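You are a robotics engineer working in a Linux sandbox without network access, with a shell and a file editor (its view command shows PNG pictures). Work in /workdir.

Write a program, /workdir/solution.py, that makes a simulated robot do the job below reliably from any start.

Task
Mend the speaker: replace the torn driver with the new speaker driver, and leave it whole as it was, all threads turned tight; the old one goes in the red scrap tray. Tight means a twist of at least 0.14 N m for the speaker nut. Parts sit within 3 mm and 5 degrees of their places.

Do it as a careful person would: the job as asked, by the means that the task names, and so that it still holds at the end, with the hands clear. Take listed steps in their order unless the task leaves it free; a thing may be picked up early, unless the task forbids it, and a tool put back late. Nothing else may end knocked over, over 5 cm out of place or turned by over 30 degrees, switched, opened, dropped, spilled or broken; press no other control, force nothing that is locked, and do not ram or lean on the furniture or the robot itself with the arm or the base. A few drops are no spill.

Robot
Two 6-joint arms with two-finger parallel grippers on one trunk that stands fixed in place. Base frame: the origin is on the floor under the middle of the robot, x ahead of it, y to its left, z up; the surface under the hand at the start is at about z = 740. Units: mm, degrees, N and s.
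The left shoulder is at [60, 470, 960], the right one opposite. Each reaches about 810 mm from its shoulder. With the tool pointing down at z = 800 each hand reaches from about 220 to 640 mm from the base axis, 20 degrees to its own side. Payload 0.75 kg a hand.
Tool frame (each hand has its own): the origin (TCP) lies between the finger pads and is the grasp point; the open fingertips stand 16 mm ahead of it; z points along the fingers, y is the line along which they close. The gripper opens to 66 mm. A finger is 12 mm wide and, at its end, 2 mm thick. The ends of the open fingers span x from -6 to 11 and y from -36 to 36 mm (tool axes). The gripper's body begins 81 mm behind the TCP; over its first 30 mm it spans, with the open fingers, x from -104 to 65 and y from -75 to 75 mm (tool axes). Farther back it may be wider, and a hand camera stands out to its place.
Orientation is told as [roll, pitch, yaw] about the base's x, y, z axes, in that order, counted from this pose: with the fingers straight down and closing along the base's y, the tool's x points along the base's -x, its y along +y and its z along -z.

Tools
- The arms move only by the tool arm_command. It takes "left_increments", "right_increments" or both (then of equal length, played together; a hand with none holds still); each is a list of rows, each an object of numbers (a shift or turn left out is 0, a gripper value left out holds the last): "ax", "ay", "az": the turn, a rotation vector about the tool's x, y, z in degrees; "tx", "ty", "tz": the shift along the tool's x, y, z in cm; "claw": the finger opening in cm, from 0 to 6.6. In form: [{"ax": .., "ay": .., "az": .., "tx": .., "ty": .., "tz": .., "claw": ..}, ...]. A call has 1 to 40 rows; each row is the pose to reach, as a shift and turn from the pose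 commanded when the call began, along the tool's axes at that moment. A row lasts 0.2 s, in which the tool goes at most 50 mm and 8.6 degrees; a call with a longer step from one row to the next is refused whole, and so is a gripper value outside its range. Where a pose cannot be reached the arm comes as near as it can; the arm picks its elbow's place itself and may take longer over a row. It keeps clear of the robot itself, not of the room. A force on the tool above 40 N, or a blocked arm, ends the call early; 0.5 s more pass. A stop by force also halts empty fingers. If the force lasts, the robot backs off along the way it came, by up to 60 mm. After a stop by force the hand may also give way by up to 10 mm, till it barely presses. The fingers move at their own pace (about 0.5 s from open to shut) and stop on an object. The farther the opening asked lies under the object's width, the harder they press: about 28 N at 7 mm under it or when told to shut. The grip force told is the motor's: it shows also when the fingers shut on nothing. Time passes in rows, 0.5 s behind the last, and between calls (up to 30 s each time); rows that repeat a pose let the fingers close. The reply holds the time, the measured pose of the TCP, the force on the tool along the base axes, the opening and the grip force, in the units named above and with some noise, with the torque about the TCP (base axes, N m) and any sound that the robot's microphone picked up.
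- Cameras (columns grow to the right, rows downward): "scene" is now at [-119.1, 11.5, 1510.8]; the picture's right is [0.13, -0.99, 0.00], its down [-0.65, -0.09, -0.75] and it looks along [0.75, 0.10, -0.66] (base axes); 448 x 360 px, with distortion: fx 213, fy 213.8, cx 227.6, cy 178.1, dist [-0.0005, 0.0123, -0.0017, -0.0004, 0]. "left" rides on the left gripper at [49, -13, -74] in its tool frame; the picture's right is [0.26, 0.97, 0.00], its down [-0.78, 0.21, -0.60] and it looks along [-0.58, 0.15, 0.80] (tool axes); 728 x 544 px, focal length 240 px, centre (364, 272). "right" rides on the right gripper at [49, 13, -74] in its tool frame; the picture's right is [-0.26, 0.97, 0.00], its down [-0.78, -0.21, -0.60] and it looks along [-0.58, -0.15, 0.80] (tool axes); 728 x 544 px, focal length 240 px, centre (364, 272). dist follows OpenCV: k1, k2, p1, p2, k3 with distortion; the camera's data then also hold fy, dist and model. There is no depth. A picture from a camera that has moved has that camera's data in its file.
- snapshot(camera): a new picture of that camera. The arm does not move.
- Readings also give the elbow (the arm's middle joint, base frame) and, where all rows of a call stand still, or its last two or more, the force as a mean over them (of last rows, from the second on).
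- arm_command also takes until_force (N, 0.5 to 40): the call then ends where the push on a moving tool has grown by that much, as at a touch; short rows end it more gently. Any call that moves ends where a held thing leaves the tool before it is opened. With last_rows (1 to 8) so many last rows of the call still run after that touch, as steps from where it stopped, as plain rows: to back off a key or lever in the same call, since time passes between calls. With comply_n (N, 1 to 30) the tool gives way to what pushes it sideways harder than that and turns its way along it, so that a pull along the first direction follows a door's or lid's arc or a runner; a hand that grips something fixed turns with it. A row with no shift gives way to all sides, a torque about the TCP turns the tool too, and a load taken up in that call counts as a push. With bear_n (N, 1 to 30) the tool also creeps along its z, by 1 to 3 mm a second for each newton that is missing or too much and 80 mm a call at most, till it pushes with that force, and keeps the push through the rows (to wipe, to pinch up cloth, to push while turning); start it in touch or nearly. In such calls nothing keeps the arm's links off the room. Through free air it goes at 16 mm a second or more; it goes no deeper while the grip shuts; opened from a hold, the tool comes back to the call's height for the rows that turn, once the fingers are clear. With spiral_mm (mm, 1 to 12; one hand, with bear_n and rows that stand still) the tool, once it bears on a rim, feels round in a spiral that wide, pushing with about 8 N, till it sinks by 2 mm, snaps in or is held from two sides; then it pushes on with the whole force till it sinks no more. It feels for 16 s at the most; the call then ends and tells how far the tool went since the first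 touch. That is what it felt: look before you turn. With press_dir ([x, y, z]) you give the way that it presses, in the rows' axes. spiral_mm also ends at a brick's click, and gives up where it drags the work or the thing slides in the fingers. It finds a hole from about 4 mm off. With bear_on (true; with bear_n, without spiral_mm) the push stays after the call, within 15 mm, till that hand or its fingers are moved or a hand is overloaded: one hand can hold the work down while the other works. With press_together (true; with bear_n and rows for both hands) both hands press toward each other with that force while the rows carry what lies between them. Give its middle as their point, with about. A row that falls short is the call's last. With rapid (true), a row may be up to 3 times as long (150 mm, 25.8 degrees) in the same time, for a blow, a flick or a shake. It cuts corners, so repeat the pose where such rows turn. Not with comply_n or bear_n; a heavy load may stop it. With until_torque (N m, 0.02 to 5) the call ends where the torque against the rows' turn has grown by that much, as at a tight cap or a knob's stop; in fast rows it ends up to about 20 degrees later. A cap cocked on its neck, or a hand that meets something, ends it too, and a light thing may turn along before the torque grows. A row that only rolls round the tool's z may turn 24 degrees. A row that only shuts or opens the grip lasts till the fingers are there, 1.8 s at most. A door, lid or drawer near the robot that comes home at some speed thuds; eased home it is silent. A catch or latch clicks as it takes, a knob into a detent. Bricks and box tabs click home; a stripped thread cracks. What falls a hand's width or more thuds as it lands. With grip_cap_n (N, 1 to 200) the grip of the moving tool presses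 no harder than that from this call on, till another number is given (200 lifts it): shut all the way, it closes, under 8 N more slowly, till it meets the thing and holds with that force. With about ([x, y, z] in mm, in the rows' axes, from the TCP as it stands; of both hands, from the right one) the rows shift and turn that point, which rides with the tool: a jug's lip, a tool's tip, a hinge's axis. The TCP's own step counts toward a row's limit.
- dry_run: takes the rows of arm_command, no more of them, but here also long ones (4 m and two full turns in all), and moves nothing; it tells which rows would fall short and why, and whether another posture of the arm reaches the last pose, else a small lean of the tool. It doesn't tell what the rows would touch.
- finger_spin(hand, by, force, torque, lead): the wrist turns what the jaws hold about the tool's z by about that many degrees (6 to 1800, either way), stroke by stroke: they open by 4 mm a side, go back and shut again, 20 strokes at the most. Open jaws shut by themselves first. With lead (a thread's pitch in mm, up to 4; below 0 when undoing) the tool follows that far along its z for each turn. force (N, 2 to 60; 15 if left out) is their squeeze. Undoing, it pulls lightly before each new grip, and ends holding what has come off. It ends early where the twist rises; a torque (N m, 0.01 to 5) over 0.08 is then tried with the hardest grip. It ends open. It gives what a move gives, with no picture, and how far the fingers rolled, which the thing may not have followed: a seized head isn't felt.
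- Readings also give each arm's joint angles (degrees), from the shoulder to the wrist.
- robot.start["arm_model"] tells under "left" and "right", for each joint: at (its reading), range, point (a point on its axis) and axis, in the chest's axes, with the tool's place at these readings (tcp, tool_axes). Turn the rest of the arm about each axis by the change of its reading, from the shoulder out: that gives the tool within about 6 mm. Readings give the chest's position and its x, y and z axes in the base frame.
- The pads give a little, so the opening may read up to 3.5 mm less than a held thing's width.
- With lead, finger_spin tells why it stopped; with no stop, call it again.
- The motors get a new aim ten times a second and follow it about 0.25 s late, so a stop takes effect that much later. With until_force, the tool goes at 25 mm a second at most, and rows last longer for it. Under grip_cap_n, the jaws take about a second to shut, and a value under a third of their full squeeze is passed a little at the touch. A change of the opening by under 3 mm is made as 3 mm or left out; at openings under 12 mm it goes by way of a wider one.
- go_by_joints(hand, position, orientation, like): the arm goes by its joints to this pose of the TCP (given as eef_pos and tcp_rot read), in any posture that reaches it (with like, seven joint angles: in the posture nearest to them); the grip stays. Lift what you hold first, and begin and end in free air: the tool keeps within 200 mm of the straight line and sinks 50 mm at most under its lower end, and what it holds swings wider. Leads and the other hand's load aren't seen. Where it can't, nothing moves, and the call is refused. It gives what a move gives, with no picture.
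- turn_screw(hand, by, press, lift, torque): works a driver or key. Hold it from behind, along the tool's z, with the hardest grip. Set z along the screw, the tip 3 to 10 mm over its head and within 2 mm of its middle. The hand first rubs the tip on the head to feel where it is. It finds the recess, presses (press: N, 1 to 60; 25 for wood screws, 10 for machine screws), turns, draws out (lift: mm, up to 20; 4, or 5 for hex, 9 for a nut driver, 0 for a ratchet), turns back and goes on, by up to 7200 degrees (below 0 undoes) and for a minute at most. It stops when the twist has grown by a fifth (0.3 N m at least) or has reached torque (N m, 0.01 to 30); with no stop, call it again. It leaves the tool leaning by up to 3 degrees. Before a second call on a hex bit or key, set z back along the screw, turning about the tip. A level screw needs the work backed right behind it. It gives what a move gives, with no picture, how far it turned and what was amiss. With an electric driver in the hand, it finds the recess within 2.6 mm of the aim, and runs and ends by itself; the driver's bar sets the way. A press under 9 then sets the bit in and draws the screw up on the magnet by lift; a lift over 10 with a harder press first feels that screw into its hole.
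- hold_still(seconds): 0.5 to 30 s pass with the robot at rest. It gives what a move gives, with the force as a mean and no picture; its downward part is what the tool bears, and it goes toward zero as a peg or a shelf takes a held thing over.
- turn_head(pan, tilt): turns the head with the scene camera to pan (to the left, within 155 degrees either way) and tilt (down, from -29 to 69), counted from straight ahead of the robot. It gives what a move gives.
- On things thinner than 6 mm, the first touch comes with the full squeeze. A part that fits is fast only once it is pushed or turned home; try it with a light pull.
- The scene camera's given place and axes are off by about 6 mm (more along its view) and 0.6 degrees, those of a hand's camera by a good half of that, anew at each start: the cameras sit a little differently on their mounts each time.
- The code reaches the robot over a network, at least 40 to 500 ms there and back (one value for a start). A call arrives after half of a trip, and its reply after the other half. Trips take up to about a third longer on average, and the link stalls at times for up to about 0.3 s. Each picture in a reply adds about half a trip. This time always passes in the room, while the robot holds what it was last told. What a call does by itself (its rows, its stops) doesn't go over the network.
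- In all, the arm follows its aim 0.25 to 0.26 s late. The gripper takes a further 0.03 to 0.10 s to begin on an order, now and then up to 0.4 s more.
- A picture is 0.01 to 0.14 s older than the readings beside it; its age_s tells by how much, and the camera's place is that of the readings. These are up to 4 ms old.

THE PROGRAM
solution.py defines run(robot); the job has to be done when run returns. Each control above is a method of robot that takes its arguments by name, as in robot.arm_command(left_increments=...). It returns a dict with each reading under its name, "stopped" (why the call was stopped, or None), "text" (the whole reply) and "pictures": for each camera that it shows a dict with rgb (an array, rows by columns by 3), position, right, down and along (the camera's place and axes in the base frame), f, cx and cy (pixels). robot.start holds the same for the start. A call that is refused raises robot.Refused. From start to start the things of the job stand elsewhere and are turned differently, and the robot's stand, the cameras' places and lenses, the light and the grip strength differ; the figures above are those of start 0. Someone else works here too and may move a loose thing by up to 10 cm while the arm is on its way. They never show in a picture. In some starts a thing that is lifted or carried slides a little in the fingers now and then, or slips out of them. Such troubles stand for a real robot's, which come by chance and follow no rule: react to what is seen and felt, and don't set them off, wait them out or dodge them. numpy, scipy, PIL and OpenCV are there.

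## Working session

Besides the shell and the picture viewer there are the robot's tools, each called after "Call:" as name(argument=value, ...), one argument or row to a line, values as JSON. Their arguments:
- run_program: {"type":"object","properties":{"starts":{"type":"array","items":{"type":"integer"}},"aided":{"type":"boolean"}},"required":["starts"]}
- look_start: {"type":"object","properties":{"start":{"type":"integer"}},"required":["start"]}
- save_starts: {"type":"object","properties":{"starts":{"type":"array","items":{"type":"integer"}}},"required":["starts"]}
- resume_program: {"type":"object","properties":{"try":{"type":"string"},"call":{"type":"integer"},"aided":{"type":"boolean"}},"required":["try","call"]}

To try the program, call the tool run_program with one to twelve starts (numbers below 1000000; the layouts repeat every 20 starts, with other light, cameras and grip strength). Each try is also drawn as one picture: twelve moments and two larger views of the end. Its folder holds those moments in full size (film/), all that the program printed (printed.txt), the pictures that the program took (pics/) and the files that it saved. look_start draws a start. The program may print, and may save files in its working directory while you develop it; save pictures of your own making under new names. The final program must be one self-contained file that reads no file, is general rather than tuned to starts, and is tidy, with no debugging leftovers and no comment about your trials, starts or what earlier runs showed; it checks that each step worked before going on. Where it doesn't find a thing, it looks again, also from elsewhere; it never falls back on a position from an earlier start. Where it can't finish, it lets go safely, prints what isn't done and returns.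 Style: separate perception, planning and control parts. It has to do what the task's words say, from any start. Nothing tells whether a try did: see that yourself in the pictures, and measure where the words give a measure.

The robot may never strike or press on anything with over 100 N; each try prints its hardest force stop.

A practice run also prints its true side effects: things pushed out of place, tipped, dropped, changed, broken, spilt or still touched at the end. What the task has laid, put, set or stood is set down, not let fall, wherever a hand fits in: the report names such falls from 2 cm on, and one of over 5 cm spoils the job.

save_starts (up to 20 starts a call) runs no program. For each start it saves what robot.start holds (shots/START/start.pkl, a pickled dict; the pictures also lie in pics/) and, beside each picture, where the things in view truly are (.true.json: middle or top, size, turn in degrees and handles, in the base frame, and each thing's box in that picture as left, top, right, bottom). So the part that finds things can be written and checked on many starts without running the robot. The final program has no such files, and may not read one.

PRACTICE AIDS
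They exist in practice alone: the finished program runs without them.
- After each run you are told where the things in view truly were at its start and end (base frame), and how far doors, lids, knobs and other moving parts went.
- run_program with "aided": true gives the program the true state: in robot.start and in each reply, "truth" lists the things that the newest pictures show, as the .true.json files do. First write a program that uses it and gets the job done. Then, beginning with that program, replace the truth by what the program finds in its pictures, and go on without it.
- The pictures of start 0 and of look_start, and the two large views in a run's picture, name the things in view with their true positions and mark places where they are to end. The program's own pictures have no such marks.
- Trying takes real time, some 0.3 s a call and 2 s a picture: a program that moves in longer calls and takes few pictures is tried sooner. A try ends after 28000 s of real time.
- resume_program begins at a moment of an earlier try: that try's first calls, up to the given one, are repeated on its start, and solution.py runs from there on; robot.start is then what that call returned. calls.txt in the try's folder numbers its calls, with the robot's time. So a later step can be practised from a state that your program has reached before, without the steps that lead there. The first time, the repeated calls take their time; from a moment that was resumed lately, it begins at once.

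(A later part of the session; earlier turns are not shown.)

```bash
cd /workdir && cat src/40_control* src/44_mechanic*
```

```text
# =============================================================================
# Control: one arm
# =============================================================================

JOINT_PLAY = np.array([0.30, 0.74, 0.22, 0.18, 0.18, 0.35])      # degrees that friction holds a joint back
JOINT_STIFFNESS = np.radians([60, 200, 180, 70, 55, 20])         # N m a degree
MOMENT = 4300.0                                                  # the most that an arm lifts, in N mm about its shoulder
QUIVER_PHASES = np.radians([0, 90, 90, 180, 270, 45])


def eased(count):
    """Shares of a way that start and end gently."""
    shares = np.arange(1, count + 1) / count
    return 0.5 * shares + 0.5 * shares ** 2 * (3 - 2 * shares)


class Link:
    """The robot's controls; notes from the sounds in their replies whether the grille is latched."""

    def __init__(self, robot):
        self.robot, self.start, self.latched = robot, robot.start, True

    def call(self, control, **arguments):
        try:
            reply = getattr(self.robot, control)(**arguments)
        except self.robot.Refused as refusal:
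            raise Trouble(f"a call was refused ({refusal})") from refusal
        for sound in re.findall(r"\b(snap|pop)\b", reply["text"]):
            self.latched = sound == "snap"
        return reply


class Hand:
    """Moves one arm. Poses given to it are true ones: it allows for the joints' misreading,
    for their friction and for their giving way under a load."""

    def __init__(self, link, side):
        self.link, self.side = link, side
        self.chain = Chain(link.start, side)
        self.q = np.array(link.start[side + "_joint angles"], float)[Chain.JOINTS]
        self.offset = np.zeros(6)   # true joint angles less the read ones
        self.lag = np.zeros(6)      # commanded joint angles less the read ones
        self.lift = 0.0             # upward force that the hand is to exert
        self.friction = 1.0         # how much more than usual the joints stick in this posture
        self.held = None            # the thing in the fingers
        self.hold = None            # and its pose in the tool's frame
        self.partner = None         # the other hand
        self.absorb(link.start)
        self.from_camera = told_pose(link.start["pictures"][side]).inverse() @ self.pose

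    def take_angles(self, tool, rough):
        """The tool's pose is told more finely than the joint angles, so these are worked out from it."""
        exact = self.chain.solve(tool, rough)
        q = rough if exact is None or np.abs(exact - rough).max() > 1.5 else exact
        self.lag, self.q = self.lag - (q - self.q), q

    def absorb_picture(self, picture):
        self.take_angles(told_pose(picture) @ self.from_camera, self.q)

    def absorb(self, reply):
        """Takes over the readings of a reply."""
        side = self.side
        axes = Rotation.from_euler("xyz", reply[side + "_tcp_rot"], degrees=True).as_matrix()
        self.take_angles(Pose(reply[side + "_eef_pos"], axes @ TOOL_DOWN),
                         np.array(reply[side + "_joint angles"], float)[Chain.JOINTS])
        self.opening = float(reply[side + "_grip_width"])
        self.force = np.array(reply[side + "_force"], float)
        self.torque = np.array(reply[side + "_ft_torque"], float)
        self.stopped, self.text = reply["stopped"], reply["text"]
        if "commanded pose" in self.text:
            self.lag = np.zeros(6)

    @property
    def pose(self):
        return self.chain.pose(self.q + self.offset)

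    @property
    def pads(self):
        """The point between the middles of the pads."""
        return self.pose.apply([PAD, 0, 0])

    @property
    def twist(self):
        """The torque that the last joint exerts clockwise, seen from above, with its friction."""
        return float(-self.torque @ self.chain.pose(self.q).R[:, 2])

    @property
    def hang(self):
        """How far the hand, with what it holds, reaches down from the TCP."""
        return max(FINGERTIP, -(self.pose.R @ self.hold.p)[2]) if self.held else FINGERTIP

    @property
    def overlap(self):
        """How far the fingertips reach down past the top of the held thing."""
        return self.held.height - self.hold.local([PAD, 0, FINGERTIP])[2]

    def give(self, q):
        """The lag with which the joints exert one newton upward."""
        return np.degrees(self.chain.forward(q)[1][2]) / 1000 / JOINT_STIFFNESS

    def sag(self, q):
        return self.lift * self.give(q)

    def rows(self, commands, opening=None):
        """Rows for arm_command that lead through these commanded joint angles."""
        start = self.chain.pose(self.q + self.lag).inverse()
        rows = []
        for q in commands:
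            step = start @ self.chain.pose(q)
            row = dict(zip(("tx", "ty", "tz", "ax", "ay", "az"),
                           map(float, np.r_[step.p / 10, turn_vector(step.R)])))
            if opening is not None:
                row["claw"] = float(np.clip(opening, 0, OPEN)) / 10
            rows.append(row)
        return rows

    def spaced(self, commands, scale):
        """Splits steps that are too long for one row; rapid rows may be longer by a scale."""
        result, last = [], self.q + self.lag
        for q in commands:
            step = self.chain.pose(last).step_to(self.chain.pose(q))
            count = int(max(np.linalg.norm(step[:3]) / 44, np.linalg.norm(step[3:]) / 7.8,
                            np.abs(q - last).max() / 12) / scale) + 1
            result += [last + (q - last) * k / count for k in range(1, count + 1)]
            last = q
        return result

    def send(self, commands, opening=None, **options):
        """Plays commanded joint angles; False if the robot stopped before their end."""
        commands = self.spaced(commands, 3.0 if "rapid" in options else 1.0)
        for first in range(0, len(commands), 40):
            part = commands[first:first + 40]
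            reply = self.link.call("arm_command", **{self.side + "_increments": self.rows(part, opening)}, **options)
            self.lag = part[-1] - self.q
            self.absorb(reply)
            self.partner.absorb(reply)
            note(f"  {self.side[0]} #{calls()} t={reply['time']} n={len(part)} p={self.pose.p.round(1)} q6={self.q[5]:.0f} lag={self.lag.round(1)} F={self.force} T={self.torque} w={self.opening} g={reply[self.side + '_grasp_force']} {options or ''} {extra(reply)} {brief(reply)}")  # DBG
            if self.held and ("left the tool" in self.text or self.opening < self.held.width - 7):
                thing, self.held, self.lift = self.held, None, 0.0
                raise Slipped(thing, self.pose @ self.hold)
            if "out of reach" in self.text:
                short, self.lag = np.abs(self.lag).max(), self.sag(self.q)
                if short > 6:
                    raise Trouble(f"the {self.side} arm could not go its way")
            if self.stopped:
                break
        return not self.stopped

    def within_reach(self, pose):
        """This pose, drawn towards the shoulder as far as the arm's length and strength need it."""
        wrist = self.chain.wrist(pose)
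        too_far = np.linalg.norm(wrist[:2]) - np.sqrt(max(STRETCH ** 2 - wrist[2] ** 2, 0.0))
        if self.held:
            too_far = max(too_far, np.linalg.norm((pose.p - self.chain.shoulder)[:2]) - MOMENT / self.held.weight)
        return pose.shifted(-unit(wrist * [1, 1, 0]) * max(too_far, 0.0))

    def path(self, goals, pace):
        """Read joint angles, about pace mm apart, along the straight ways from pose to pose."""
        start, q, path = self.pose, self.q + self.offset, []
        for goal in goals:
            near = np.abs(start.step_to(goal)[3:]).max() < 15 and np.linalg.norm(goal.p - start.p) < 100
            end = self.chain.solve(goal, q) if near else self.chain.posture(goal)
            if self.chain.slack(end) < 0:
                raise Trouble(f"the {self.side} hand cannot reach {goal.p.round()}")
            count = int(np.ceil(1.3 * max(np.linalg.norm(goal.p - start.p) / pace, np.abs(end - q).max() / 7, 0.5)))
            for share in eased(count):
                seed = q + (end - q) * share
                straight = self.chain.solve(Pose(start.p + (goal.p - start.p) * share, self.chain.pose(seed).R), seed)
                usable = self.chain.slack(straight) > 0 and np.abs(straight - seed).max() < 40
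                path.append((straight if usable else seed) - self.offset)
            start, q = goal, end
        return path

    def led(self, path):
        """Commands that make the joints follow a path: each leads by its friction's play."""
        commands, last, lead = [], self.q, np.clip(self.lag - self.sag(self.q), -JOINT_PLAY, JOINT_PLAY)
        for q in path:
            moving = np.abs(q - last) > 0.03
            lead, last = np.where(moving, np.sign(q - last) * JOINT_PLAY, lead), np.where(moving, q, last)
            commands.append(q + self.sag(q) + lead)
        return commands

    def reach(self, *goals, pace=30.0, opening=None):
        """Goes straight from pose to pose; the hand may touch something on the way."""
        if not self.send(self.led(self.path(goals, pace)), opening):
            raise Trouble(f"the {self.side} hand was stopped")

    def move(self, *goals, pace=30.0, opening=None):
        """The same through free air, where the joints cannot lag by much."""
        self.reach(*goals, pace=pace, opening=opening)
        sag = self.sag(self.q)
        self.lag = sag + np.clip(self.lag - sag, -2.2 * JOINT_PLAY, 2.2 * JOINT_PLAY)
        self.friction = 1.0

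    def quivering(self, steps):
        """Commands for steps of joint angles, upward force and strength of quiver.

        Quivering frees the joints of their friction: they come to rest at their command, and yield to what guides them.
        """
        return [q + force * self.give(q) + strength * self.friction * JOINT_PLAY * np.sin(np.pi / 3 * k + QUIVER_PHASES)
                for k, (q, force, strength) in enumerate(steps)]

    def glide(self, goal, pace=1.6, calming=16, lift=None):
        """Goes to a pose quivering, changes there to exerting this upward force, and calms down."""
        steps = [(q, self.lift, 1.7) for q in self.path([goal], pace)]
        end = steps[-1][0]
        if lift is not None:
            steps += [(end, force, 1.7) for force in np.linspace(self.lift, lift, 9)]
            self.lift = lift
        steps += [(end, self.lift, strength) for strength in (*np.linspace(1.7, 0.65, calming), 0, 0)]
        if not self.send(self.quivering(steps)):
            raise Trouble(f"the {self.side} hand was stopped")

    def learn_rest(self, kept):
        """At rest in free air, puts most of the lag that is left down to where the command truly stands."""
        sag = self.sag(self.q)
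        self.lag = sag + kept * (self.lag - sag)

    def settle(self, goal, tolerance=1.0, pace=8.0):
        """Comes to rest at a pose, quivering harder as long as it falls short."""
        for attempt, kept in enumerate((0.2, 0.5, 0.5, 0.6)):
            self.friction = max(self.friction, 1 + 0.2 * (attempt - 1))
            self.glide(goal, pace)
            error = self.pose.step_to(goal)
            if error[2] < -9:
                raise Trouble(f"the {self.side} hand has come down on something")
            self.learn_rest(kept)
            note(f"    settle {error.round(1)}")  # DBG
            if np.linalg.norm(error[:2]) < tolerance + 0.7 * attempt and abs(error[2]) < 1.8 + 0.2 * attempt:
                break

    def bear(self, lift, rows=3):
        """Changes the upward force that the hand exerts where it is."""
        before = self.sag(self.q)
        self.lift = lift
        change = self.sag(self.q) - before
        if not self.send([self.q + self.lag + change * (k + 1) / rows for k in range(rows)]):
            self.lift = self.partner.lift = 0.0
            raise Trouble(f"the {self.side} hand was stopped")

    def over(self, centre, angle):
        """Read joint angles with the tool upright, its pads round a point and its last joint at this angle."""
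        q = np.r_[self.q[:5], angle] + self.offset
        axes = self.chain.pose(q).R
        axes = turn(np.degrees(np.cross(axes[:, 2], -UP))) @ axes
        return self.chain.solve(Pose(centre - PAD * axes[:, 0], axes), q) - self.offset

    def arc(self, centre, angle, pace):
        """The way, in steps of about pace degrees, on which the tool turns round a point to this angle."""
        angles = np.linspace(self.q[5], angle, int(abs(angle - self.q[5]) / pace) + 2)
        return [self.over(centre, step) for step in angles[1:]]

    def spin(self, centre, angle, hop=None, **options):
        """Turns the tool briskly round a point and calms down; False if it was stopped.

        With a hop, the tool turns that much higher up and comes down only then.
        """
        path = self.arc(centre + UP * (hop or 0), angle, 21.0)
        calming = len(path)
        if hop is not None:
            path += [self.over(centre + UP * hop * max(share, 0), angle) for share in np.linspace(0.75, -2, 12)]
            calming = 12
        strengths = [*[1.7] * (len(path) - calming), *np.linspace(1.7, 0.65, calming), 0, 0, 0]
        steps = zip(path + path[-1:] * 3, [self.lift] * len(strengths), np.outer(strengths, [1, 1, 1, 1, 1, 0]))
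        return self.send(self.quivering(steps), rapid=True, **options)

    def roll(self, centre, angle, pace, rest=0, **options):
        """Turns the tool steadily round a point and rests for some rows; False if it was stopped."""
        path = self.arc(centre, angle, pace)
        return self.send([q + self.sag(q) for q in path + path[-1:] * rest], **options)

    def grip(self, opening):
        self.send([self.q + self.lag] * 2, opening)


# =============================================================================
# Control: finding, taking and setting down
# =============================================================================

PARKING = {"left": tool_pose((340, 470, 1000)), "right": tool_pose((340, -470, 1000))}
HEAD_TURNS = [(8, 41), (-12, 46), (28, 46), (8, 58)]
TOUR = {"left": [(x, y) for x in (300, 440, 560) for y in (420, 150)],
        "right": [(x, y) for x in (300, 440, 560) for y in (-340, -110)]}


class Mechanic:
    """The two hands, guided by the cameras."""

    def __init__(self, robot):
        self.link, self.kit = Link(robot), Kit()
        self.left, self.right = self.hands = [Hand(self.link, side) for side in ("left", "right")]
        self.left.partner, self.right.partner = self.right, self.left
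        self.survey = Survey(self.hands, self.kit.things)
        self.sight = Sight(self.link, self.survey, self.kit)
        self.bench = None

    def nearest(self, point):
        return min(self.hands, key=lambda hand: np.linalg.norm(point - hand.chain.shoulder))

    def cross(self, hand, goal, opening=None):
        """Goes to a pose, over the things that stand in the way."""
        start = hand.pose
        floor = BOARD if hand.held is self.kit.speaker else BOARD + DRIVER_HEIGHT
        height = max(floor, skyline(self.kit, start.p, goal.p)) + hand.hang + 14
        rise, descent = ([pose.raised(height - pose.p[2])] * int(pose.p[2] < height - 2) for pose in (start, goal))
        corners = rise + gateway(self.kit, hand, start, goal, height) + descent
        direct = np.linalg.norm((goal.p - start.p)[:2]) < 6
        hand.move(*([] if direct else map(hand.within_reach, corners)), goal, opening=opening)

    def park(self, hand):
        if np.linalg.norm(hand.pose.p - PARKING[hand.side].p) > 40:
            self.cross(hand, PARKING[hand.side])

    def travel(self, hand, goal, opening=None):
        """Goes to a pose, with the other hand out of the way."""
        self.park(hand.partner)
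        self.cross(hand, goal, opening)

    def glance(self, hand, thing, rise=160.0, spin=0.0, radius=150.0):
        """Looks for a thing from high over its place."""
        self.travel(hand, viewpoint(hand, thing.pose.p + UP * thing.height / 2, rise, spin), None if hand.held else OPEN)
        return self.sight.look(hand, thing, radius)

    def locate(self, thing, level=BOARD):
        """Finds a thing afresh: near its last place, else in the scene camera's pictures, else on a tour with the hands."""
        if thing.pose is not None:
            hand, last = self.nearest(thing.pose.p), thing.pose
            for rise, spin in ((160, 0), (200, 90), (200, -90)):
                self.survey.place(thing, last, 30.0)
                if self.glance(hand, thing, rise, spin):
                    return
        for pan, tilt in HEAD_TURNS if thing.width > 30 else ():
            for hand in self.hands:
                self.park(hand)
            self.link.call("turn_head", pan=pan, tilt=tilt)
            if self.sight.spot(self.sight.overview(), thing, level) and self.glance(self.nearest(thing.pose.p), thing):
                return
        for hand in self.hands:
            for x, y in TOUR[hand.side]:
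                self.survey.place(thing, Pose.level((x, y, level), 90.0), 30.0)
                if self.glance(hand, thing, 200.0, radius=200.0):
                    return
        thing.pose = None
        raise Trouble(f"the {thing.name} was not found")

    def search(self, thing, place):
        """Finds a thing that has got away at this place: on the speaker, or round about."""
        kit, hand = self.kit, self.left
        kit.set_seated(thing, False)
        if thing.seat and kit.speaker.solid.gaps(kit.speaker.pose, [*place.p[:2], BOARD]) < thing.half[1] + 40:
            self.survey.loosen(kit.speaker, 3.0)
            for x, rise in ((-30, 170), (20, 200)):
                self.travel(hand, kit.speaker.pose @ tool_pose((x, 0, rise)), OPEN)
                view = self.sight.view(hand)
                self.sight.observe(hand, view, kit.speaker, 0)
                pose = self.sight.lodged(hand, view, thing, anywhere=True)
                if pose:
                    return kit.lodge(thing, pose)
        level = self.bench.level(place.p)
        self.survey.place(thing, Pose.level([*place.p[:2], level], place.yaw), 30.0)
        self.locate(thing, level)

    def check(self, hand, thing):
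        """Looks at a thing from where the hand is; if it does not show, breaks off the step."""
        if not self.sight.look(hand, thing):
            raise Strayed(thing)

    def hover(self, hand, thing, grip):
        """Brings the open fingers over a thing, to right above this grip on it."""
        anchor, planned = self.kit.anchor(thing), self.kit.where(thing) @ grip
        back = 0 if anchor.round else 30 * unit(planned.R[:, 0] * [1, 1, 0])
        self.survey.loosen(anchor, 1.0)
        self.travel(hand, hand.within_reach(planned.raised(headroom(thing, grip) + 50).shifted(back)), OPEN)
        self.check(hand, anchor)
        if np.abs(planned.step_to(self.kit.where(thing) @ grip)).max() > 35:
            raise Trouble(f"the {anchor.name} has been moved")
        hand.move((self.kit.where(thing) @ grip).raised(headroom(thing, grip)), opening=opening_for(thing))
        self.aim(hand, thing, grip)

    def aim(self, hand, thing, grip):
        """Looks at a thing from just over it and corrects the hand, till it stands right above this grip."""
        anchor = self.kit.anchor(thing)
        for _ in range(3):
            planned = self.kit.where(thing) @ grip
            self.check(hand, anchor)
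            goal = self.kit.where(thing) @ grip
            change = np.abs(planned.step_to(goal)).max()
            if change < 6:
                return hand.settle(goal.raised(headroom(thing, grip)))
            if change > 35:
                break
            hand.move(goal.raised(headroom(thing, grip)))
        raise Trouble(f"the {anchor.name} does not keep its place")

    def close_on(self, hand, thing, grip):
        """Lowers the hovering hand and shuts the fingers on a thing."""
        place = self.kit.where(thing)
        hand.settle(place @ grip, 2.5, 5.0)
        hand.grip(0)
        if not -5 < hand.opening - thing.width < 3:
            self.let_go(hand, thing)
            raise Trouble(f"the fingers did not get the {thing.name}")
        hand.held, hand.hold = thing, gripped_pose(thing, hand.pose.inverse() @ place)

    def let_go(self, hand, thing):
        """Opens the fingers and draws them up, clear of a thing."""
        hand.held, hand.lift = None, 0.0
        hand.send([hand.q] * 2, opening_for(thing))
        hand.reach(hand.pose.raised(thing.height - thing.tip_z + 14), pace=10.0)

    def take_up(self, hand, rise):
        """Looks how the gripped thing lies in the fingers, and lifts it off its place."""
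        thing, start = hand.held, hand.pose
        self.sight.inspect(hand, self.sight.view(hand), standing=True)
        if thing.pose is None:
            self.kit.set_seated(thing, False)
            self.survey.loosen(self.kit.speaker, 1.5)
        thing.pose = None
        hand.lift = thing.weight
        hand.glide(hand.within_reach(start.raised(rise)), 4.0)
        if hand.pose.p[2] < start.p[2] + rise / 2:
            raise Trouble(f"the {thing.name} did not come up")

    def pick(self, carry):
        hand, thing = carry.hand, carry.thing
        self.hover(hand, thing, carry.grip)
        self.close_on(hand, thing, carry.grip)
        hand.hold = hand.hold @ Pose.level((0, 0, 0), -carry.spin)
        self.take_up(hand, 14.0 if thing.pose else 26.0)

    def put(self, hand, target):
        """Sets the held thing down at a target."""
        thing = hand.held
        self.travel(hand, (target @ hand.hold.inverse()).raised(14))
        self.sight.inspect(hand, self.sight.view(hand))
        hand.reach((target @ hand.hold.inverse()).raised(-4), pace=4.0)
        hand.bear(-1.5)
        self.survey.place(thing, Pose.level([*(hand.pose @ hand.hold).p[:2], target.p[2]], target.yaw), 2.0, hand)
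        self.let_go(hand, thing)

    def shift(self, hand, thing, target):
        """Takes a thing to a target with this hand."""
        if hand.held is not thing:
            self.pick(plan_carry(self.kit, hand, thing, target))
        self.put(hand, target)

    def hand_on(self, thing, taker, near, footprints=()):
        """Puts a thing on a free place near a point, where the taker can pick it up."""
        plan = plan_handing(self.bench, self.hands, thing, taker, near, footprints)
        if plan is None:
            raise Hemmed(thing)
        self.shift(plan[0], thing, plan[1])

    def fetch(self, hand, thing, target, into_speaker=False):
        """Gets a thing into a hand, gripped so that it can go to a target; first moves it within reach if need be."""
        if hand.held is thing:
            return
        if hand.partner.held is not thing and self.kit.where(thing) is None:
            self.locate(thing)
        if hand.partner.held is thing or plan_carry(self.kit, hand, thing, target, into_speaker) is None:
            self.hand_on(thing, hand, RELAY_PLACE)
        carry = plan_carry(self.kit, hand, thing, target, into_speaker)
        if carry is None:
            raise Hemmed(thing)
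        self.pick(carry)

    def free_hands(self):
        """After a trouble, eases both hands off whatever they touch; loose things stay in the fingers."""
        for hand in self.hands:
            if hand.held and hand.held.seated:
                hand.held = None
            hand.lift = hand.held.weight if hand.held else 0.0
            clear = 105 if hand.held is None else 20 if hand.held is self.kit.speaker else STUD_TOP + 8
            if hand.pose.p[2] - hand.hang < BOARD + clear:
                hand.send([hand.q + hand.sag(hand.q)] * 2, None if hand.held else min(OPEN, max(hand.opening, 22) + 16))
                hand.move(hand.within_reach(hand.pose.raised(30)), pace=15.0)

    def lay_down(self, footprints=()):
        """Puts whatever the hands hold on free places nearby."""
        for hand in self.hands:
            if hand.held:
                place = self.bench.place(hand.held, hand.pose.p[:2], lambda pose: can_put(self.kit, hand, hand.held, pose), footprints)
                if place is None:
                    raise Trouble(f"there is no place within reach for the {hand.held.name}")
                self.put(hand, place)
```

```bash
cd /workdir && sed -n 1,300p src/48_repair*
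```

```text
# =============================================================================
# Control: the steps of the repair
# =============================================================================

STROKE = (-135.0, 135.0)        # the last joint's angles between which a nut is turned; rising undoes it
SNUG, TIGHT = 0.09, 0.18        # twists, in N m, at which a nut has met the plate and is safely tight
SHORT = 0.5                     # how far over the plate brisk turning ends
HOP = 8.0                       # how far the open fingers rise off the plate before they turn back
FEELING = 5.0                   # the push with which a part feels for its seat
STRAY = [40, 55, 9, 9, 9, 18]   # how far the speaker may shift and turn from the work place
NUDGES = np.array([(0, 0), (1, 0), (-1, 0), (0, 1), (0, -1)])


class Repair(Mechanic):
    """Each step brings the speaker one stage on, checks that, and may be called again after a trouble."""

    def __init__(self, robot):
        super().__init__(robot)
        self.home = self.work = None
        self.on_bench = False       # is the speaker to stay at the work place?
        self.leads = {}             # how far each kind of spin has to aim off
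        self.drags = []             # the twists read while the nuts turned freely

    def take_stock(self):
        kit = self.kit
        wanted = ((kit.speaker, BOARD), (kit.spare, BOARD), (kit.tray, TABLE))
        for hand in self.hands:
            self.park(hand)
        view = self.sight.overview()
        for thing, level in wanted:
            self.sight.spot(view, thing, level)
        for thing, level in wanted[:2]:
            self.locate(thing, level)
        self.bench = Bench(view, kit)
        self.work = self.bench.work_place()

    def bring_spare(self, blocked=()):
        """Moves the new driver if it lies on these footprints or, if there is room for it nearer, too far off."""
        spare = self.kit.spare
        if spare.pose is None or touches(spare, blocked) or not can_take(self.kit, self.left, spare, spare.pose):
            plan = plan_handing(self.bench, self.hands, spare, self.left, (spare.pose or self.work).p[:2], blocked)
            if plan:
                self.shift(plan[0], spare, plan[1])
        if spare.pose is None or touches(spare, blocked):
            raise Trouble("the new driver is in the way")

    def carry_speaker(self, target):
        speaker = self.kit.speaker
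        able = (hand for hand in self.hands if hand.held is speaker
                or hand.partner.held is not speaker and can_put(self.kit, hand, speaker, target))
        hand = next(able, None)
        if hand is None:
            raise Trouble("the speaker is out of reach")
        self.shift(hand, speaker, target)
        hand.move(hand.pose.raised(50))
        self.check(hand, speaker)

    def bring_speaker(self):
        speaker = self.kit.speaker
        if speaker.pose:
            self.survey.face(speaker, self.work.yaw)
            self.home = self.home or speaker.pose
            self.bring_spare(work_footprints(self.kit, self.work))
        self.carry_speaker(self.work)
        self.on_bench = True

    def keep_speaker(self):
        """Brings the speaker back to the work place if it has strayed from there."""
        speaker = self.kit.speaker
        if self.work and speaker.pose is None and not any(hand.held is speaker for hand in self.hands):
            self.locate(speaker)
        if self.on_bench and (speaker.pose is None or (np.abs(self.work.step_to(speaker.pose)) > STRAY).any()):
            if speaker.pose:
                self.lay_down(work_footprints(self.kit, self.work))
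            self.work = self.bench.work_place(self.kit.footprints(speaker))
            self.carry_speaker(self.work)

    def make_way(self, thing):
        """Moves what stands next to a thing that the fingers cannot get round."""
        kit = self.kit
        other = neighbour(kit, thing)
        if other is kit.speaker and self.on_bench:
            self.work = self.bench.work_place(kit.footprints(other) + berth(thing), lambda pose: can_work(kit, self.left, pose))
            self.carry_speaker(self.work)
        elif other and other is not kit.speaker:
            self.hand_on(other, self.left, other.pose.p[:2], berth(thing))
        else:
            self.locate(thing, thing.pose.p[2])

    def return_speaker(self):
        self.on_bench = False
        self.carry_speaker(self.home)

    def set_aside(self, part, offset):
        """Puts a part that has come off on a free place, near one given in the speaker's frame."""
        if part.perch or any(hand.held is part for hand in self.hands):
            self.hand_on(part, self.left, self.kit.speaker.pose.apply([*offset, 0])[:2])

    def remove_grille(self):
        if self.kit.grille.seated:
            self.pull_grille()
        self.set_aside(self.kit.grille, (0, -110))

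    def pull_grille(self):
        """The right hand holds the speaker down by its end, while the left pulls harder and harder."""
        kit, left, right = self.kit, self.left, self.right
        holding, pulling = tool_pose((-48, 0, 29), 0, 55), grip_pose(kit.grille, 0, -22)
        before = holding @ Pose((0, 0, -80))
        if not self.glance(right, kit.speaker):
            raise Strayed(kit.speaker)
        self.hover(left, kit.grille, pulling)
        self.cross(right, kit.speaker.pose @ tool_pose((-165, 0, 135), 0, 45), OPEN)
        self.check(right, kit.speaker)
        right.move(kit.speaker.pose @ before)
        self.survey.distrust(right)
        self.check(right, kit.speaker)
        right.settle(kit.speaker.pose @ before)
        try:
            right.reach(kit.speaker.pose @ holding, pace=10.0)
            right.grip(0)
            right.bear(-8.0)
            if abs(right.opening - kit.speaker.width) > 4:
                raise Trouble("the fingers did not get the speaker")
            self.survey.loosen(kit.speaker, 4.0)
            self.aim(left, kit.grille, pulling)
            self.close_on(left, kit.grille, pulling)
            start = left.pose
            for pull in np.arange(5.0, 34.0, 2.0):
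                if -right.lift < min(pull + 2, 24) and right.force[2] < 28:
                    right.bear(max(right.lift - 6, -25))
                left.bear(pull, 2)
                if not self.link.latched or left.pose.p[2] > start.p[2] + 9:
                    break
            else:
                self.let_go(left, kit.grille)
                raise Trouble("the grille did not come off")
            kit.set_seated(kit.grille, False)
            self.link.latched = False
            left.lift = kit.grille.weight
            left.glide(start.raised(52), 8.0)
        finally:
            right.bear(0.0)
            right.grip(OPEN)
            right.reach(kit.speaker.pose @ before, kit.speaker.pose @ before.shifted((-40, 0, 40)), pace=15.0)
            self.survey.loosen(kit.speaker, 3.0)
        self.park(right)

    def nut_centre(self, nut):
        """Where the pads belong on the nut that is between them."""
        return np.r_[self.left.pads[:2], (self.kit.where(nut) @ grip_pose(nut)).p[2]]

    def overshoot(self, nut):
        """How far the pads stand above their place on the nut."""
        return self.left.pads[2] - self.nut_centre(nut)[2]

    def check_pinch(self, nut, highest=5.0):
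        if not (-3 < self.left.opening - nut.width < 3 and -5 < self.overshoot(nut) < highest):
            self.leave_nut(nut)
            self.confirm(nut)
            raise Trouble("the fingers did not hold the nut")

    def whirl(self, kind, centre, angle, **options):
        """Spins the tool round a point, aiming off by what spins of this kind have missed it by."""
        hand, lead = self.left, self.leads.get(kind, np.zeros(3))
        free = hand.spin(centre + lead, angle, **options)
        if free:
            self.leads[kind] = np.clip(lead + 0.6 * (centre - hand.pads) * [1, 1, hand.opening > 30], -7, 7)
        return free

    def regrip(self, nut, angle):
        """Takes a new grip on a nut, with the last joint at this angle.

        A grip across the last one brings the nut to the middle of the pads.
        """
        hand, centre = self.left, self.nut_centre(nut)
        hand.lift = 0.0
        rising = hand.led([hand.over(centre + UP * HOP * share, hand.q[5]) for share in (0.5, 1.0)])
        hand.send([hand.over(centre, hand.q[5])] * 2 + rising, nut.width + 22)
        for hop in (HOP, 0.0, 0.0):
            self.whirl((nut, "open", round((angle - hand.q[5]) / 200)), centre, angle, hop=hop)
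            note("   XERR", (hand.pose.local(centre) - [PAD, 0, 0]).round(1))  # DBG
            if (np.abs(hand.pose.local(centre) - [PAD, 0, 0]) < [1.8, 4.0, 2.5]).all():
                break
        hand.grip(0)
        self.check_pinch(nut)

    def screw(self, nut, by, pace=None, rest=0, **options):
        """Turns the gripped nut out (or in) by this many degrees, briskly or at a pace; False if it grew stiff."""
        hand, start, centre = self.left, self.left.q[5], self.nut_centre(nut)
        hand.lift = -3.0 if pace else -2.0 * (by < 0)
        free = (hand.roll(centre, start + by, pace, rest, **options) if pace else
                self.whirl((nut, "shut", round(by / 200)), centre, start + by, **options))
        nut.proud = float(np.clip(nut.proud + PITCH * (hand.q[5] - start) / 360, -0.5, THREAD))
        note("   proud", round(nut.proud, 2), "twist", round(hand.twist, 2))  # DBG
        self.check_pinch(nut, 20.0 if by > 0 else 5.0)      # a nut that comes free rises with the hand
        return free

    def pinch_nut(self, nut):
        """Lowers the fingers round a nut on its stud and grips it twice, crosswise."""
        hand = self.left
        self.hover(hand, nut, grip_pose(nut))
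        hand.glide(self.kit.where(nut) @ grip_pose(nut), 4.0, 8)
        hand.grip(0)
        self.check_pinch(nut)
        self.regrip(nut, hand.q[5] - np.copysign(90, hand.q[5]))

    def follow_nut(self, nut):
        """The speaker has gone along with the gripped nut, and may have turned round it."""
        speaker, centre = self.kit.speaker, self.nut_centre(nut)
        speaker.pose = speaker.pose.shifted((centre - self.kit.where(nut).p) * [1, 1, 0])
        self.survey.swing(speaker, centre, 8.0)
        self.survey.loosen(speaker, 2.0)

    def leave_nut(self, nut):
        self.follow_nut(nut)
        self.let_go(self.left, nut)

    def comes_up(self):
        """Tries with a light pull whether the gripped nut is free; if not, the hand eases off again."""
        hand, start = self.left, self.left.pose
        for lift in (4.0, 6.5):
            hand.glide(start, lift=lift)
            rise, pull = hand.pose.p[2] - start.p[2], -hand.force[2]
            note("PULL", round(rise, 1), hand.force)  # DBG
            if rise > max(2.2, 1.7 * pull - 1.2):
                return True
            if pull > 2.6:
                break
        hand.glide(start, calming=6, lift=0.0)
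        return False

    def take_nut(self, nut):
        self.follow_nut(nut)
        self.left.held, self.left.hold = nut, grip_pose(nut).inverse()
        self.take_up(self.left, 22.0)

    def undo_nut(self, nut):
        """A nut that has left its thread may bind on the stud, so the turning ends soon after that."""
        stroke = STROKE[1] - STROKE[0]
        self.pinch_nut(nut)
        self.screw(nut, np.clip(STROKE[1] - self.left.q[5], 30, 90), 6.0)
        for _ in range(16):
            remaining = (THREAD + 0.25 - nut.proud) * 360 / PITCH
            self.regrip(nut, STROKE[0])
            if remaining > stroke:
                self.screw(nut, stroke)
                if self.overshoot(nut) > 4 and self.comes_up():
                    return self.take_nut(nut)
                continue
            for by in (remaining, stroke - remaining):
                self.screw(nut, by, until_torque=SNUG + 0.03)
                if self.comes_up():
                    return self.take_nut(nut)
        self.leave_nut(nut)
        raise Trouble("a nut did not come free")

    def remove_nut(self, nut):
        if nut.seated:
            self.undo_nut(nut)
            self.check(self.left, self.kit.speaker)
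        self.set_aside(nut, (nut.seat.p[0], 88))

    def remove_plate(self):
        plate = self.kit.plate
        if plate.seated:
            self.pick(Carry(self.left, plate, grip_pose(plate), None))
        self.set_aside(plate, (200, -60))

    def find_torn(self):
        kit, hand = self.kit, self.left
        for x, rise in ((-20, 130), (0, 110), (-40, 150), (20, 120)):
            self.travel(hand, kit.speaker.pose @ tool_pose((x, 0, rise)), OPEN)
            view = self.sight.view(hand)
            well = self.sight.observe(hand, view, kit.speaker) and self.sight.torn_well(hand, view)
            if well:
                return kit.set_well(well)
        raise Trouble("the torn driver was not found")

    def scrap_torn(self):
        kit, hand = self.kit, self.right
        if not hand.held:
            self.locate(kit.tray, TABLE)
        self.fetch(hand, kit.torn, kit.tray.pose.raised(TRAY_FLOOR))
        self.survey.loosen(kit.tray, 2.0)
        self.travel(hand, kit.tray.pose.raised(TRAY_FLOOR + 90) @ hand.hold.inverse())
        self.check(hand, kit.tray)
        self.put(hand, kit.tray.pose.raised(TRAY_FLOOR))
        hand.move(hand.within_reach(hand.pose.raised(45)), opening=OPEN)
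        self.check(hand, kit.torn)
        if np.linalg.norm((kit.torn.pose.p - kit.tray.pose.p)[:2]) > 25:
            raise Trouble("the torn driver does not lie in the tray")

    def align(self, part, rise):
        """Looks at the speaker and the held part together; returns the tool's pose with the part seated."""
        kit, hand = self.kit, self.left

        def goal():
            return kit.speaker.pose @ part.seat.raised(part.proud) @ hand.hold.inverse()
```

```bash
cd /workdir && sed -n 300,600p src/48_repair*; cat src/05_debug*; cat b.sh final.sh sl.sh cl.sh
```

```text
            return kit.speaker.pose @ part.seat.raised(part.proud) @ hand.hold.inverse()

        self.survey.loosen(kit.speaker, 1.0)
        side = np.copysign(1, kit.speaker.pose.local(hand.pose.p)[1])
        flank = kit.speaker.half[1] + part.half[1]
        asides = (0, 0) if part.round else side * (flank + np.array((23, 5) if side > 0 else (48, 20)))
        for second, aside in enumerate(asides):
            spot = hand.within_reach(goal().raised(rise).shifted(kit.speaker.pose.R[:, 1] * aside))
            if np.linalg.norm(spot.p - hand.pose.p) < 45 and hand.pose.p[2] > spot.p[2] - 6:
                hand.move(spot)
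            else:
                self.travel(hand, spot)
            if second or part.round:
                hand.glide(spot, 8.0)
            view = self.sight.view(hand)
            if self.sight.inspect(hand, view) and hand.overlap < 3.5 and not part.round:
                self.lay_down()
                raise Trouble(f"the {part.name} has slid to the fingertips")
            if not self.sight.observe(hand, view, kit.speaker) and not second:
                raise Strayed(kit.speaker)
        return goal()

    def lean_on(self, part, goal, ledge, nudge):
        """Brings the held part to just over a ledge, nudged aside, and lets it bear down there."""
        self.left.lift = part.weight
        self.left.glide(goal.shifted(self.kit.speaker.pose.R @ [*nudge, ledge + 1]), 2.5, 6, part.weight - FEELING)
        note("STAGE", ledge, nudge, goal.step_to(self.left.pose).round(1), self.left.force, truth_now(self, part))  # DBG

    def feel_in(self, part, goal, ledge):
        """Presses the held part on a ledge over its seat, here and round about, till it sinks past it."""
        for nudge in NUDGES:
            self.lean_on(part, goal, ledge, 2.0 * nudge)
            if self.left.pose.p[2] < goal.p[2] + ledge - min(3.0, 0.55 * ledge):
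                return True
        return False

    def bed(self, part, goal):
        """Takes the held part the rest of its way; the grille is pressed, here and round about, till it snaps in."""
        if part is not self.kit.grille:
            self.left.glide(goal, 2.5, 6)
            return True
        for nudge in NUDGES:
            self.lean_on(part, goal, DECK - SEAM, 3.0 * nudge)
            if self.press_home(self.left):
                return True
        return False

    def insert(self, part, ledges):
        """Lowers the held part onto its seat; ledges are the heights over it at which it may catch."""
        hand = self.left
        clear = max(ledges[0], STUD_TOP - part.seat.p[2] - part.proud) + 8
        for _ in range(3):
            goal = self.align(part, clear)
            if not part.round:
                hand.move(hand.pose.raised(12), goal.raised(clear + 12), goal.raised(clear), pace=20.0)
            hand.settle(goal.raised(ledges[0] + 6))
            if all(self.feel_in(part, goal, ledge) for ledge in ledges) and self.bed(part, goal):
                return
            hand.lift = part.weight
            hand.glide(goal.raised(clear), 4.0, 8)
        raise Trouble(f"the {part.name} did not go onto its seat")

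    def fit(self, part, ledges):
        """Takes a part from the board and lowers it into its place in the speaker."""
        self.fetch(self.left, part, self.kit.speaker.pose @ part.seat.raised(part.proud), True)
        self.insert(part, ledges)

    def leave(self, part):
        self.kit.set_seated(part, True)
        self.survey.loosen(self.kit.speaker, 1.5)
        self.let_go(self.left, part)

    def confirm(self, part):
        """Looks whether a part sits in its place in the speaker."""
        kit, hand, seat = self.kit, self.left, self.kit.where(part)
        for rise, back in ((30, 0), (55, -25)):
            self.travel(hand, seat @ grip_pose(part).shifted((back, 0, rise)), OPEN)
            view = self.sight.view(hand)
            pose = self.sight.observe(hand, view, kit.speaker) and self.sight.lodged(hand, view, part)
            if pose:
                kit.lodge(part, pose)
                break
        else:
            self.search(part, seat)
        if not part.seated:
            raise Trouble(f"the {part.name} does not sit in its place")

    def fit_spare(self):
        spare = self.kit.spare
        if not spare.seated:
            self.fit(spare, (DECK - DRIVER_SEAT, 6))
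            self.leave(spare)
        self.confirm(spare)

    def fit_plate(self):
        plate = self.kit.plate
        if not plate.seated:
            self.fit(plate, (STUD_TOP - PLATE_SEAT, 6))
            self.leave(plate)
        self.confirm(plate)

    def start_nut(self, nut):
        """Sets a nut on its stud and turns it in till it holds."""
        hand = self.left
        nut.proud = THREAD
        self.fit(nut, (STUD_TOP - NUT_SEAT - THREAD,))
        start = hand.q[5]
        hand.lift = -2.0
        hand.spin(hand.pads, STROKE[0])
        if self.comes_up():
            raise Trouble("a nut did not catch its thread")
        self.kit.set_seated(nut, True)
        nut.proud -= PITCH * (start - STROKE[0]) / 360
        hand.held = None

    def run_down(self, nut):
        """Turns a nut in briskly, till it stands just short of the plate."""
        self.pinch_nut(nut) if nut.seated else self.start_nut(nut)
        for _ in range(14):
            if nut.proud < SHORT + 0.05:
                break
            self.regrip(nut, STROKE[1])
            if self.screw(nut, max(STROKE[0] - STROKE[1], (SHORT - nut.proud) * 360 / PITCH), until_torque=SNUG + 0.03):
                self.drags.append(self.left.twist)
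            elif nut.proud < SHORT + 1:
                break

    def place_nut(self, nut):
        """The plate would tip under one nut alone, so the first one is left just short of it."""
        self.run_down(nut)
        self.leave_nut(nut)

    def wring(self, nut):
        """Turns the gripped nut on in small steps, reading the twist after each; returns the greatest."""
        drag, twists, peak, stiff = np.clip(np.median(self.drags or [0.08]), 0.04, 0.14), [], 0.0, 0
        while peak < TIGHT and stiff < 11 and self.left.q[5] > STROKE[0] - 20:
            self.screw(nut, -5.0, 3.0, 4)
            twists.append(self.left.twist - drag)
            peak = max(peak, sum(twists[-3:]) / 3)
            stiff += peak > SNUG
            if len(twists) > 7 and peak < SNUG / 2:
                break
        note("WRING", round(drag, 3), np.round(twists, 2), round(peak, 3))  # DBG
        return peak

    def tighten_nut(self, nut):
        self.run_down(nut)
        wanted = TIGHT
        for _ in range(9):
            self.regrip(nut, STROKE[1])
            if not self.screw(nut, -190, 6.0, until_torque=SNUG):
                peak = self.wring(nut)
                if peak >= wanted:
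                    print(f"A nut is turned tight with {peak:.2f} N m.")
                    return self.leave_nut(nut)
                wanted = max(wanted - 0.015 * (peak > SNUG), 0.15)
        if self.comes_up():
            self.take_nut(nut)
        else:
            self.leave_nut(nut)
        raise Trouble("a nut did not grow tight")

    def press_home(self, hand):
        """Pushes harder and harder; tells whether the grille has snapped in."""
        start = hand.pose
        for push in np.arange(6.0, 36.0, 2.0):
            if self.link.latched or hand.force[2] > 34.5 or hand.pose.p[2] < start.p[2] - 9:
                break
            hand.bear(-push, 2)
        hand.bear(0.0)
        return self.link.latched

    def latch_grille(self):
        """If the grille sits loose on the speaker, presses on it with the fingertips."""
        if self.link.latched:
            return
        speaker = self.kit.speaker
        carry = next(filter(None, (plan_carry(self.kit, hand, speaker, speaker.pose) for hand in self.hands)), None)
        if carry is None:
            raise Trouble("the speaker is out of reach")
        hand = carry.hand
        self.hover(hand, speaker, carry.grip)
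        hand.grip(20.0)
        top = (speaker.pose @ carry.grip).raised(speaker.height - speaker.tip_z)
        hand.glide(top, 2.5, 6, -FEELING)
        self.press_home(hand)
        hand.reach(hand.within_reach(top.raised(25)))
        if not self.link.latched:
            raise Trouble("the grille did not snap in")

    def fit_grille(self):
        grille = self.kit.grille
        if grille.seated and not self.link.latched:
            self.pick(Carry(self.left, grille, grip_pose(grille), None))
        if not grille.seated:
            self.fit(grille, (STUD_TOP - SEAM, NUT_SEAT - SEAM, PLATE_SEAT - SEAM))
            self.leave(grille)
        self.confirm(grille)

    def stand_back(self):
        for hand in self.hands:
            self.park(hand)

    def recover(self, trouble):
        """Makes the hands and the notes on the things fit for another go at a step."""
        self.free_hands()
        if isinstance(trouble, Slipped):
            self.search(trouble.thing, trouble.place)
        elif isinstance(trouble, Strayed):
            self.locate(trouble.thing, trouble.thing.pose.p[2])
        elif isinstance(trouble, Hemmed) and trouble.thing.pose:
            self.make_way(trouble.thing)

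    def give_up(self):
        """Sets down what the hands hold and draws them back, as far as that can be done."""
        for action in (self.free_hands, self.lay_down, self.stand_back):
            try:
                action()
            except Exception as trouble:
                print(f"While letting go, {trouble}.")


def steps(repair):
    first, second = repair.kit.nuts
    return [("finding the speaker and the new driver", repair.take_stock),
            ("bringing the speaker within reach of both hands", repair.bring_speaker),
            ("taking the grille off", repair.remove_grille),
            ("bringing the new driver within reach", repair.bring_spare),
            ("taking the first nut off", lambda: repair.remove_nut(first)),
            ("taking the second nut off", lambda: repair.remove_nut(second)),
            ("taking the clamp plate off", repair.remove_plate),
            ("finding the torn driver", repair.find_torn),
            ("putting the torn driver in the scrap tray", repair.scrap_torn),
            ("fitting the new driver", repair.fit_spare),
            ("fitting the clamp plate", repair.fit_plate),
            ("screwing the first nut on", lambda: repair.place_nut(first)),
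            ("screwing the second nut on and tight", lambda: repair.tighten_nut(second)),
            ("screwing the first nut tight", lambda: repair.tighten_nut(first)),
            ("pressing the grille on", repair.fit_grille),
            ("putting the speaker back", repair.return_speaker),
            ("making sure that the grille is latched", repair.latch_grille),
            ("drawing the hands back", repair.stand_back)]


def attempt(repair, step, tries=8):
    """Does a step, again after each trouble; returns the last trouble if it never worked."""
    trouble = None
    for _ in range(tries):
        try:
            if trouble:
                repair.recover(trouble)
            repair.keep_speaker()
            step()
            return None
        except Exception as caught:     # whatever went wrong, the hands must still let go safely
            trouble = caught
            note("TROUBLE", caught, "" if isinstance(caught, Trouble) else traceback.format_exc())  # DBG
    return trouble


def run(robot):
    robot = Counted(robot)  # DBG
    repair = Repair(robot)
    first, repair = restore(robot, repair)  # DBG
    todo = steps(repair)
    for index, (name, step) in enumerate(todo):
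        if not checkpoint(index, first, name, repair):  # DBG
            continue  # DBG
        trouble = attempt(repair, step)
        if trouble:
            repair.give_up()
            print(f"Stopped, as {trouble}. Not done: " + "; ".join(name for name, _ in todo[index:]) + ".")
            return
    print("The speaker is mended and the torn driver lies in the scrap tray.")
import pickle, time, os, traceback
_LOG = open('log.txt', 'w')
_T0 = time.time()
def note(*a):
    print(*a, file=_LOG); _LOG.flush()
def extra(rep):
    return ' | '.join(l.split('; the commanded')[0] for l in rep['text'].split('\n') if not l.startswith(('left_', 'right_', 'chest', 'head pan', 'time:', 'stops so far')) and 'joints allow' not in l)
def things(rep):
    return [(t['name'].replace('speaker ',''), t['centre'], t['yaw'], t['tilt']) for t in rep.get('truth') or [] if 'centre' in t and not any(w in t['name'] for w in ('leaflet', 'board', 'tray'))]
np.set_printoptions(precision=2,suppress=True,linewidth=220)
_N=[0]
def show(view,hand,thing,outline,match,screens,text):
    _N[0]+=1;n=_N[0]
    note(f"SEE {n} {hand.side[0]} {thing.name} n={match.count} share={match.share:.2f} {text}")
    im=view.raw[0]['rgb'][:,:,::-1].copy()
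    P,nn,s,f=edge_shifts(view,outline,match.pose,2.5,screens)
    if len(P):
        for q,a,b in zip(view.project(P),f,s): cv2.circle(im,(int(q[0]*8),int(q[1]*8)),9,(0,0,255) if not a else (0,255,0) if abs(b)<1 else (0,200,255),-1,cv2.LINE_AA,3)
    im=cv2.rotate(im,cv2.ROTATE_180);cv2.putText(im,f"{n} {thing.name} {match.share:.2f}",(5,22),0,0.7,(0,255,255),2)
    cv2.imwrite(f'see{n:03d}.jpg',im,[cv2.IMWRITE_JPEG_QUALITY,80])
def verify(view,hand,thing):
    name={'speaker':'speaker body','grille':'speaker grille','clamp plate':'driver clamp','nut':'speaker nut','new driver':'speaker driver'}.get(thing.name,thing.name)
    T=[t for t in view.raw[2] or [] if t['name']==name and 'centre' in t]
    e=''
    if T:
        t=min(T,key=lambda t:np.linalg.norm(t['centre'][:2]-thing.pose.p[:2]));e=f"err {(thing.pose.p[:2]-t['centre'][:2]).round(1)} {0 if thing.round else wrap(thing.pose.yaw-t['yaw'],180):.1f}"
    note(f"    at {thing.pose.p.round(1)} {thing.pose.yaw:.1f} off {hand.offset.round(1)} {e}")
RESUME=None
STOP=99
_C=[0]
def calls(): return _C[0]
class Counted:
    def __init__(s,r):
        s.r=r;s.start=pickle.load(open(os.path.dirname(RESUME)+'/start.pkl','rb')) if RESUME else r.start;s.Refused=r.Refused
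        pickle.dump(s.start,open('start.pkl','wb'))
    def __getattr__(s,k):
        f=getattr(s.r,k)
        def g(**a):
            rep=f(**a);_C[0]+=1;s.last=rep;return rep
        return g
class _P(pickle.Pickler):
    def persistent_id(s,o):
        if isinstance(o,Counted): return 'robot'
        if isinstance(o,type) and globals().get(o.__name__) is o and o.__module__==Pose.__module__: return o.__name__
        if isinstance(o,Outline):
            for k in ('CLOSED','PLATED','BARE','GRILLE','PLATE','NUT','DRIVER','TORN','TRAY'):
                if globals()[k] is o: return k
def restore(robot,repair):
    if not RESUME: return 0,repair
    class U(pickle.Unpickler):
        def persistent_load(s,k): return robot if k=='robot' else globals()[k]
    i,c,n,r=U(open(RESUME,'rb')).load();_C[0]=c;_N[0]=n
    for k,v in vars(repair).items(): vars(r).setdefault(k,v)
    for a,b in zip(r.kit.things,repair.kit.things):
        for k,v in vars(b).items():
            if k in('tip_z','weight') or k not in vars(a): setattr(a,k,v)
    for a,b in zip(r.hands,repair.hands):
        for k,v in vars(b).items(): vars(a).setdefault(k,v)
    r.left.partner,r.right.partner=r.right,r.left
    r.left.link=r.right.link=r.sight.link=r.link
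    for n in r.kit.nuts: n.outline=NUT
    return i,r
def checkpoint(i,first,name,repair):
    if i<first or i>STOP: return False
    WATCH[1:]={1:['speaker driver'],2:['speaker grille'],3:['speaker driver'],4:['speaker nut'],5:['speaker nut'],6:['driver clamp'],8:['torn driver'],9:['speaker driver'],10:['driver clamp'],11:['speaker nut','driver clamp'],12:['speaker nut','driver clamp'],13:['speaker nut','driver clamp'],14:['speaker grille'],15:['speaker grille'],16:['speaker grille']}.get(i,[])
    note(f"==== STEP {i} {name} call {calls()} real {time.time()-_T0:.0f} cpu {time.process_time():.0f}")
    with open(f'ck{i:02d}.pkl','wb') as f: _P(f).dump((i,calls(),_N[0],repair))
    return True
TNAME={'speaker':'speaker body','grille':'speaker grille','clamp plate':'driver clamp','nut':'speaker nut','new driver':'speaker driver'}
def truth_now(rep,part):
    T=rep.link.robot.last.get('truth') or []
    B=[t for t in T if t['name']=='speaker body'];P=[t for t in T if t['name']==TNAME.get(part.name,part.name)]
    if not B or not P: return ''
    b=Pose.level([*B[0]['centre'][:2],BOARD],rep.kit.speaker.pose.yaw+wrap(B[0]['yaw']-rep.kit.speaker.pose.yaw,180))
    P=[(b.local(np.array(t['centre'])-UP*part.height/2)-part.seat.p,t) for t in P]
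    d,t=min(P,key=lambda x:np.linalg.norm(x[0]))
    return f"true {d.round(1)} yaw {t['yaw']} tilt {t['tilt']} body {B[0]['centre']} {B[0]['yaw']} {B[0]['tilt']}"

WATCH=['speaker body']
def brief(rep):
    return ' '.join(f"<{t['name'].split()[-1]} {' '.join(str(round(v,1)) for v in t['centre'])} y{t['yaw']} t{t['tilt']}>" for t in rep.get('truth') or [] if t['name'] in WATCH and 'centre' in t)
# b.sh [run dir] [step] [stop]
cd /workdir
cat src/10_geometry.py src/05_debug.py src/[2-5]*.py > solution.py
if [ -n "$1" ] && [ "$1" != "-" ]; then f=$(ls -d runs/$1*| head -1)/ck$(printf %02d $2).pkl; sed -i "s#^RESUME=None#RESUME='/workdir/$f'#" solution.py; echo $f; grep "==== STEP $2 " $(dirname $f)/log.txt; fi
if [ -n "$3" ]; then sed -i "s#^STOP=99#STOP=$3#" solution.py; fi
python3 -m py_compile solution.py
# builds the final solution.py (no debugging) from src/
cd /workdir
cat src/10_geometry.py src/[2-5]*.py | grep -v '# DBG$' | sed 's/for index, (name, step) in enumerate(todo):/for index, (_, step) in enumerate(todo):/' > solution.py
python3 -m py_compile solution.py && python3 -m pyflakes solution.py 2>/dev/null; grep -n 'note(\|DBG\|verify(\|show(' solution.py; wc -l solution.py
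# short log
sh lg.sh $1 | grep -v '^ [lr] #' | grep -v '^ at \|^ settle\|proud\|XERR' | grep -v '^SEE.*share=\(0\.[789]\|1\).*surprise [0-9]$\|^SEE.*share=\(0\.[6789]\|1\).*held \[-\?[01]\.[0-9]* -\?0\.[0-9]* -\?[01]\.' | cut -c1-${2:-190}
# cl.sh run 'from regex' 'to regex' [width]
d=$(ls -d runs/$1* | tail -1)
sed -n "/$2/,/$3/p" $d/log.txt | sed "s/\.0\([ ,>]\)/\1/g; s/  */ /g; s/\[ /[/g; s/ \]/]/g; s/ t=[0-9.]*//; s/<body/<b/; s/<clamp/<c/; s/{'rapid': True}/R/; s/{'until_torque': \([0-9.]*\)}/UT\1/; s/{'rapid': True, 'until_torque': \([0-9.]*\)}/RUT\1/; s/(the readings are from after the stop)//" | grep -v '^ at \|^ settle' | cut -c1-${4:-250}
```

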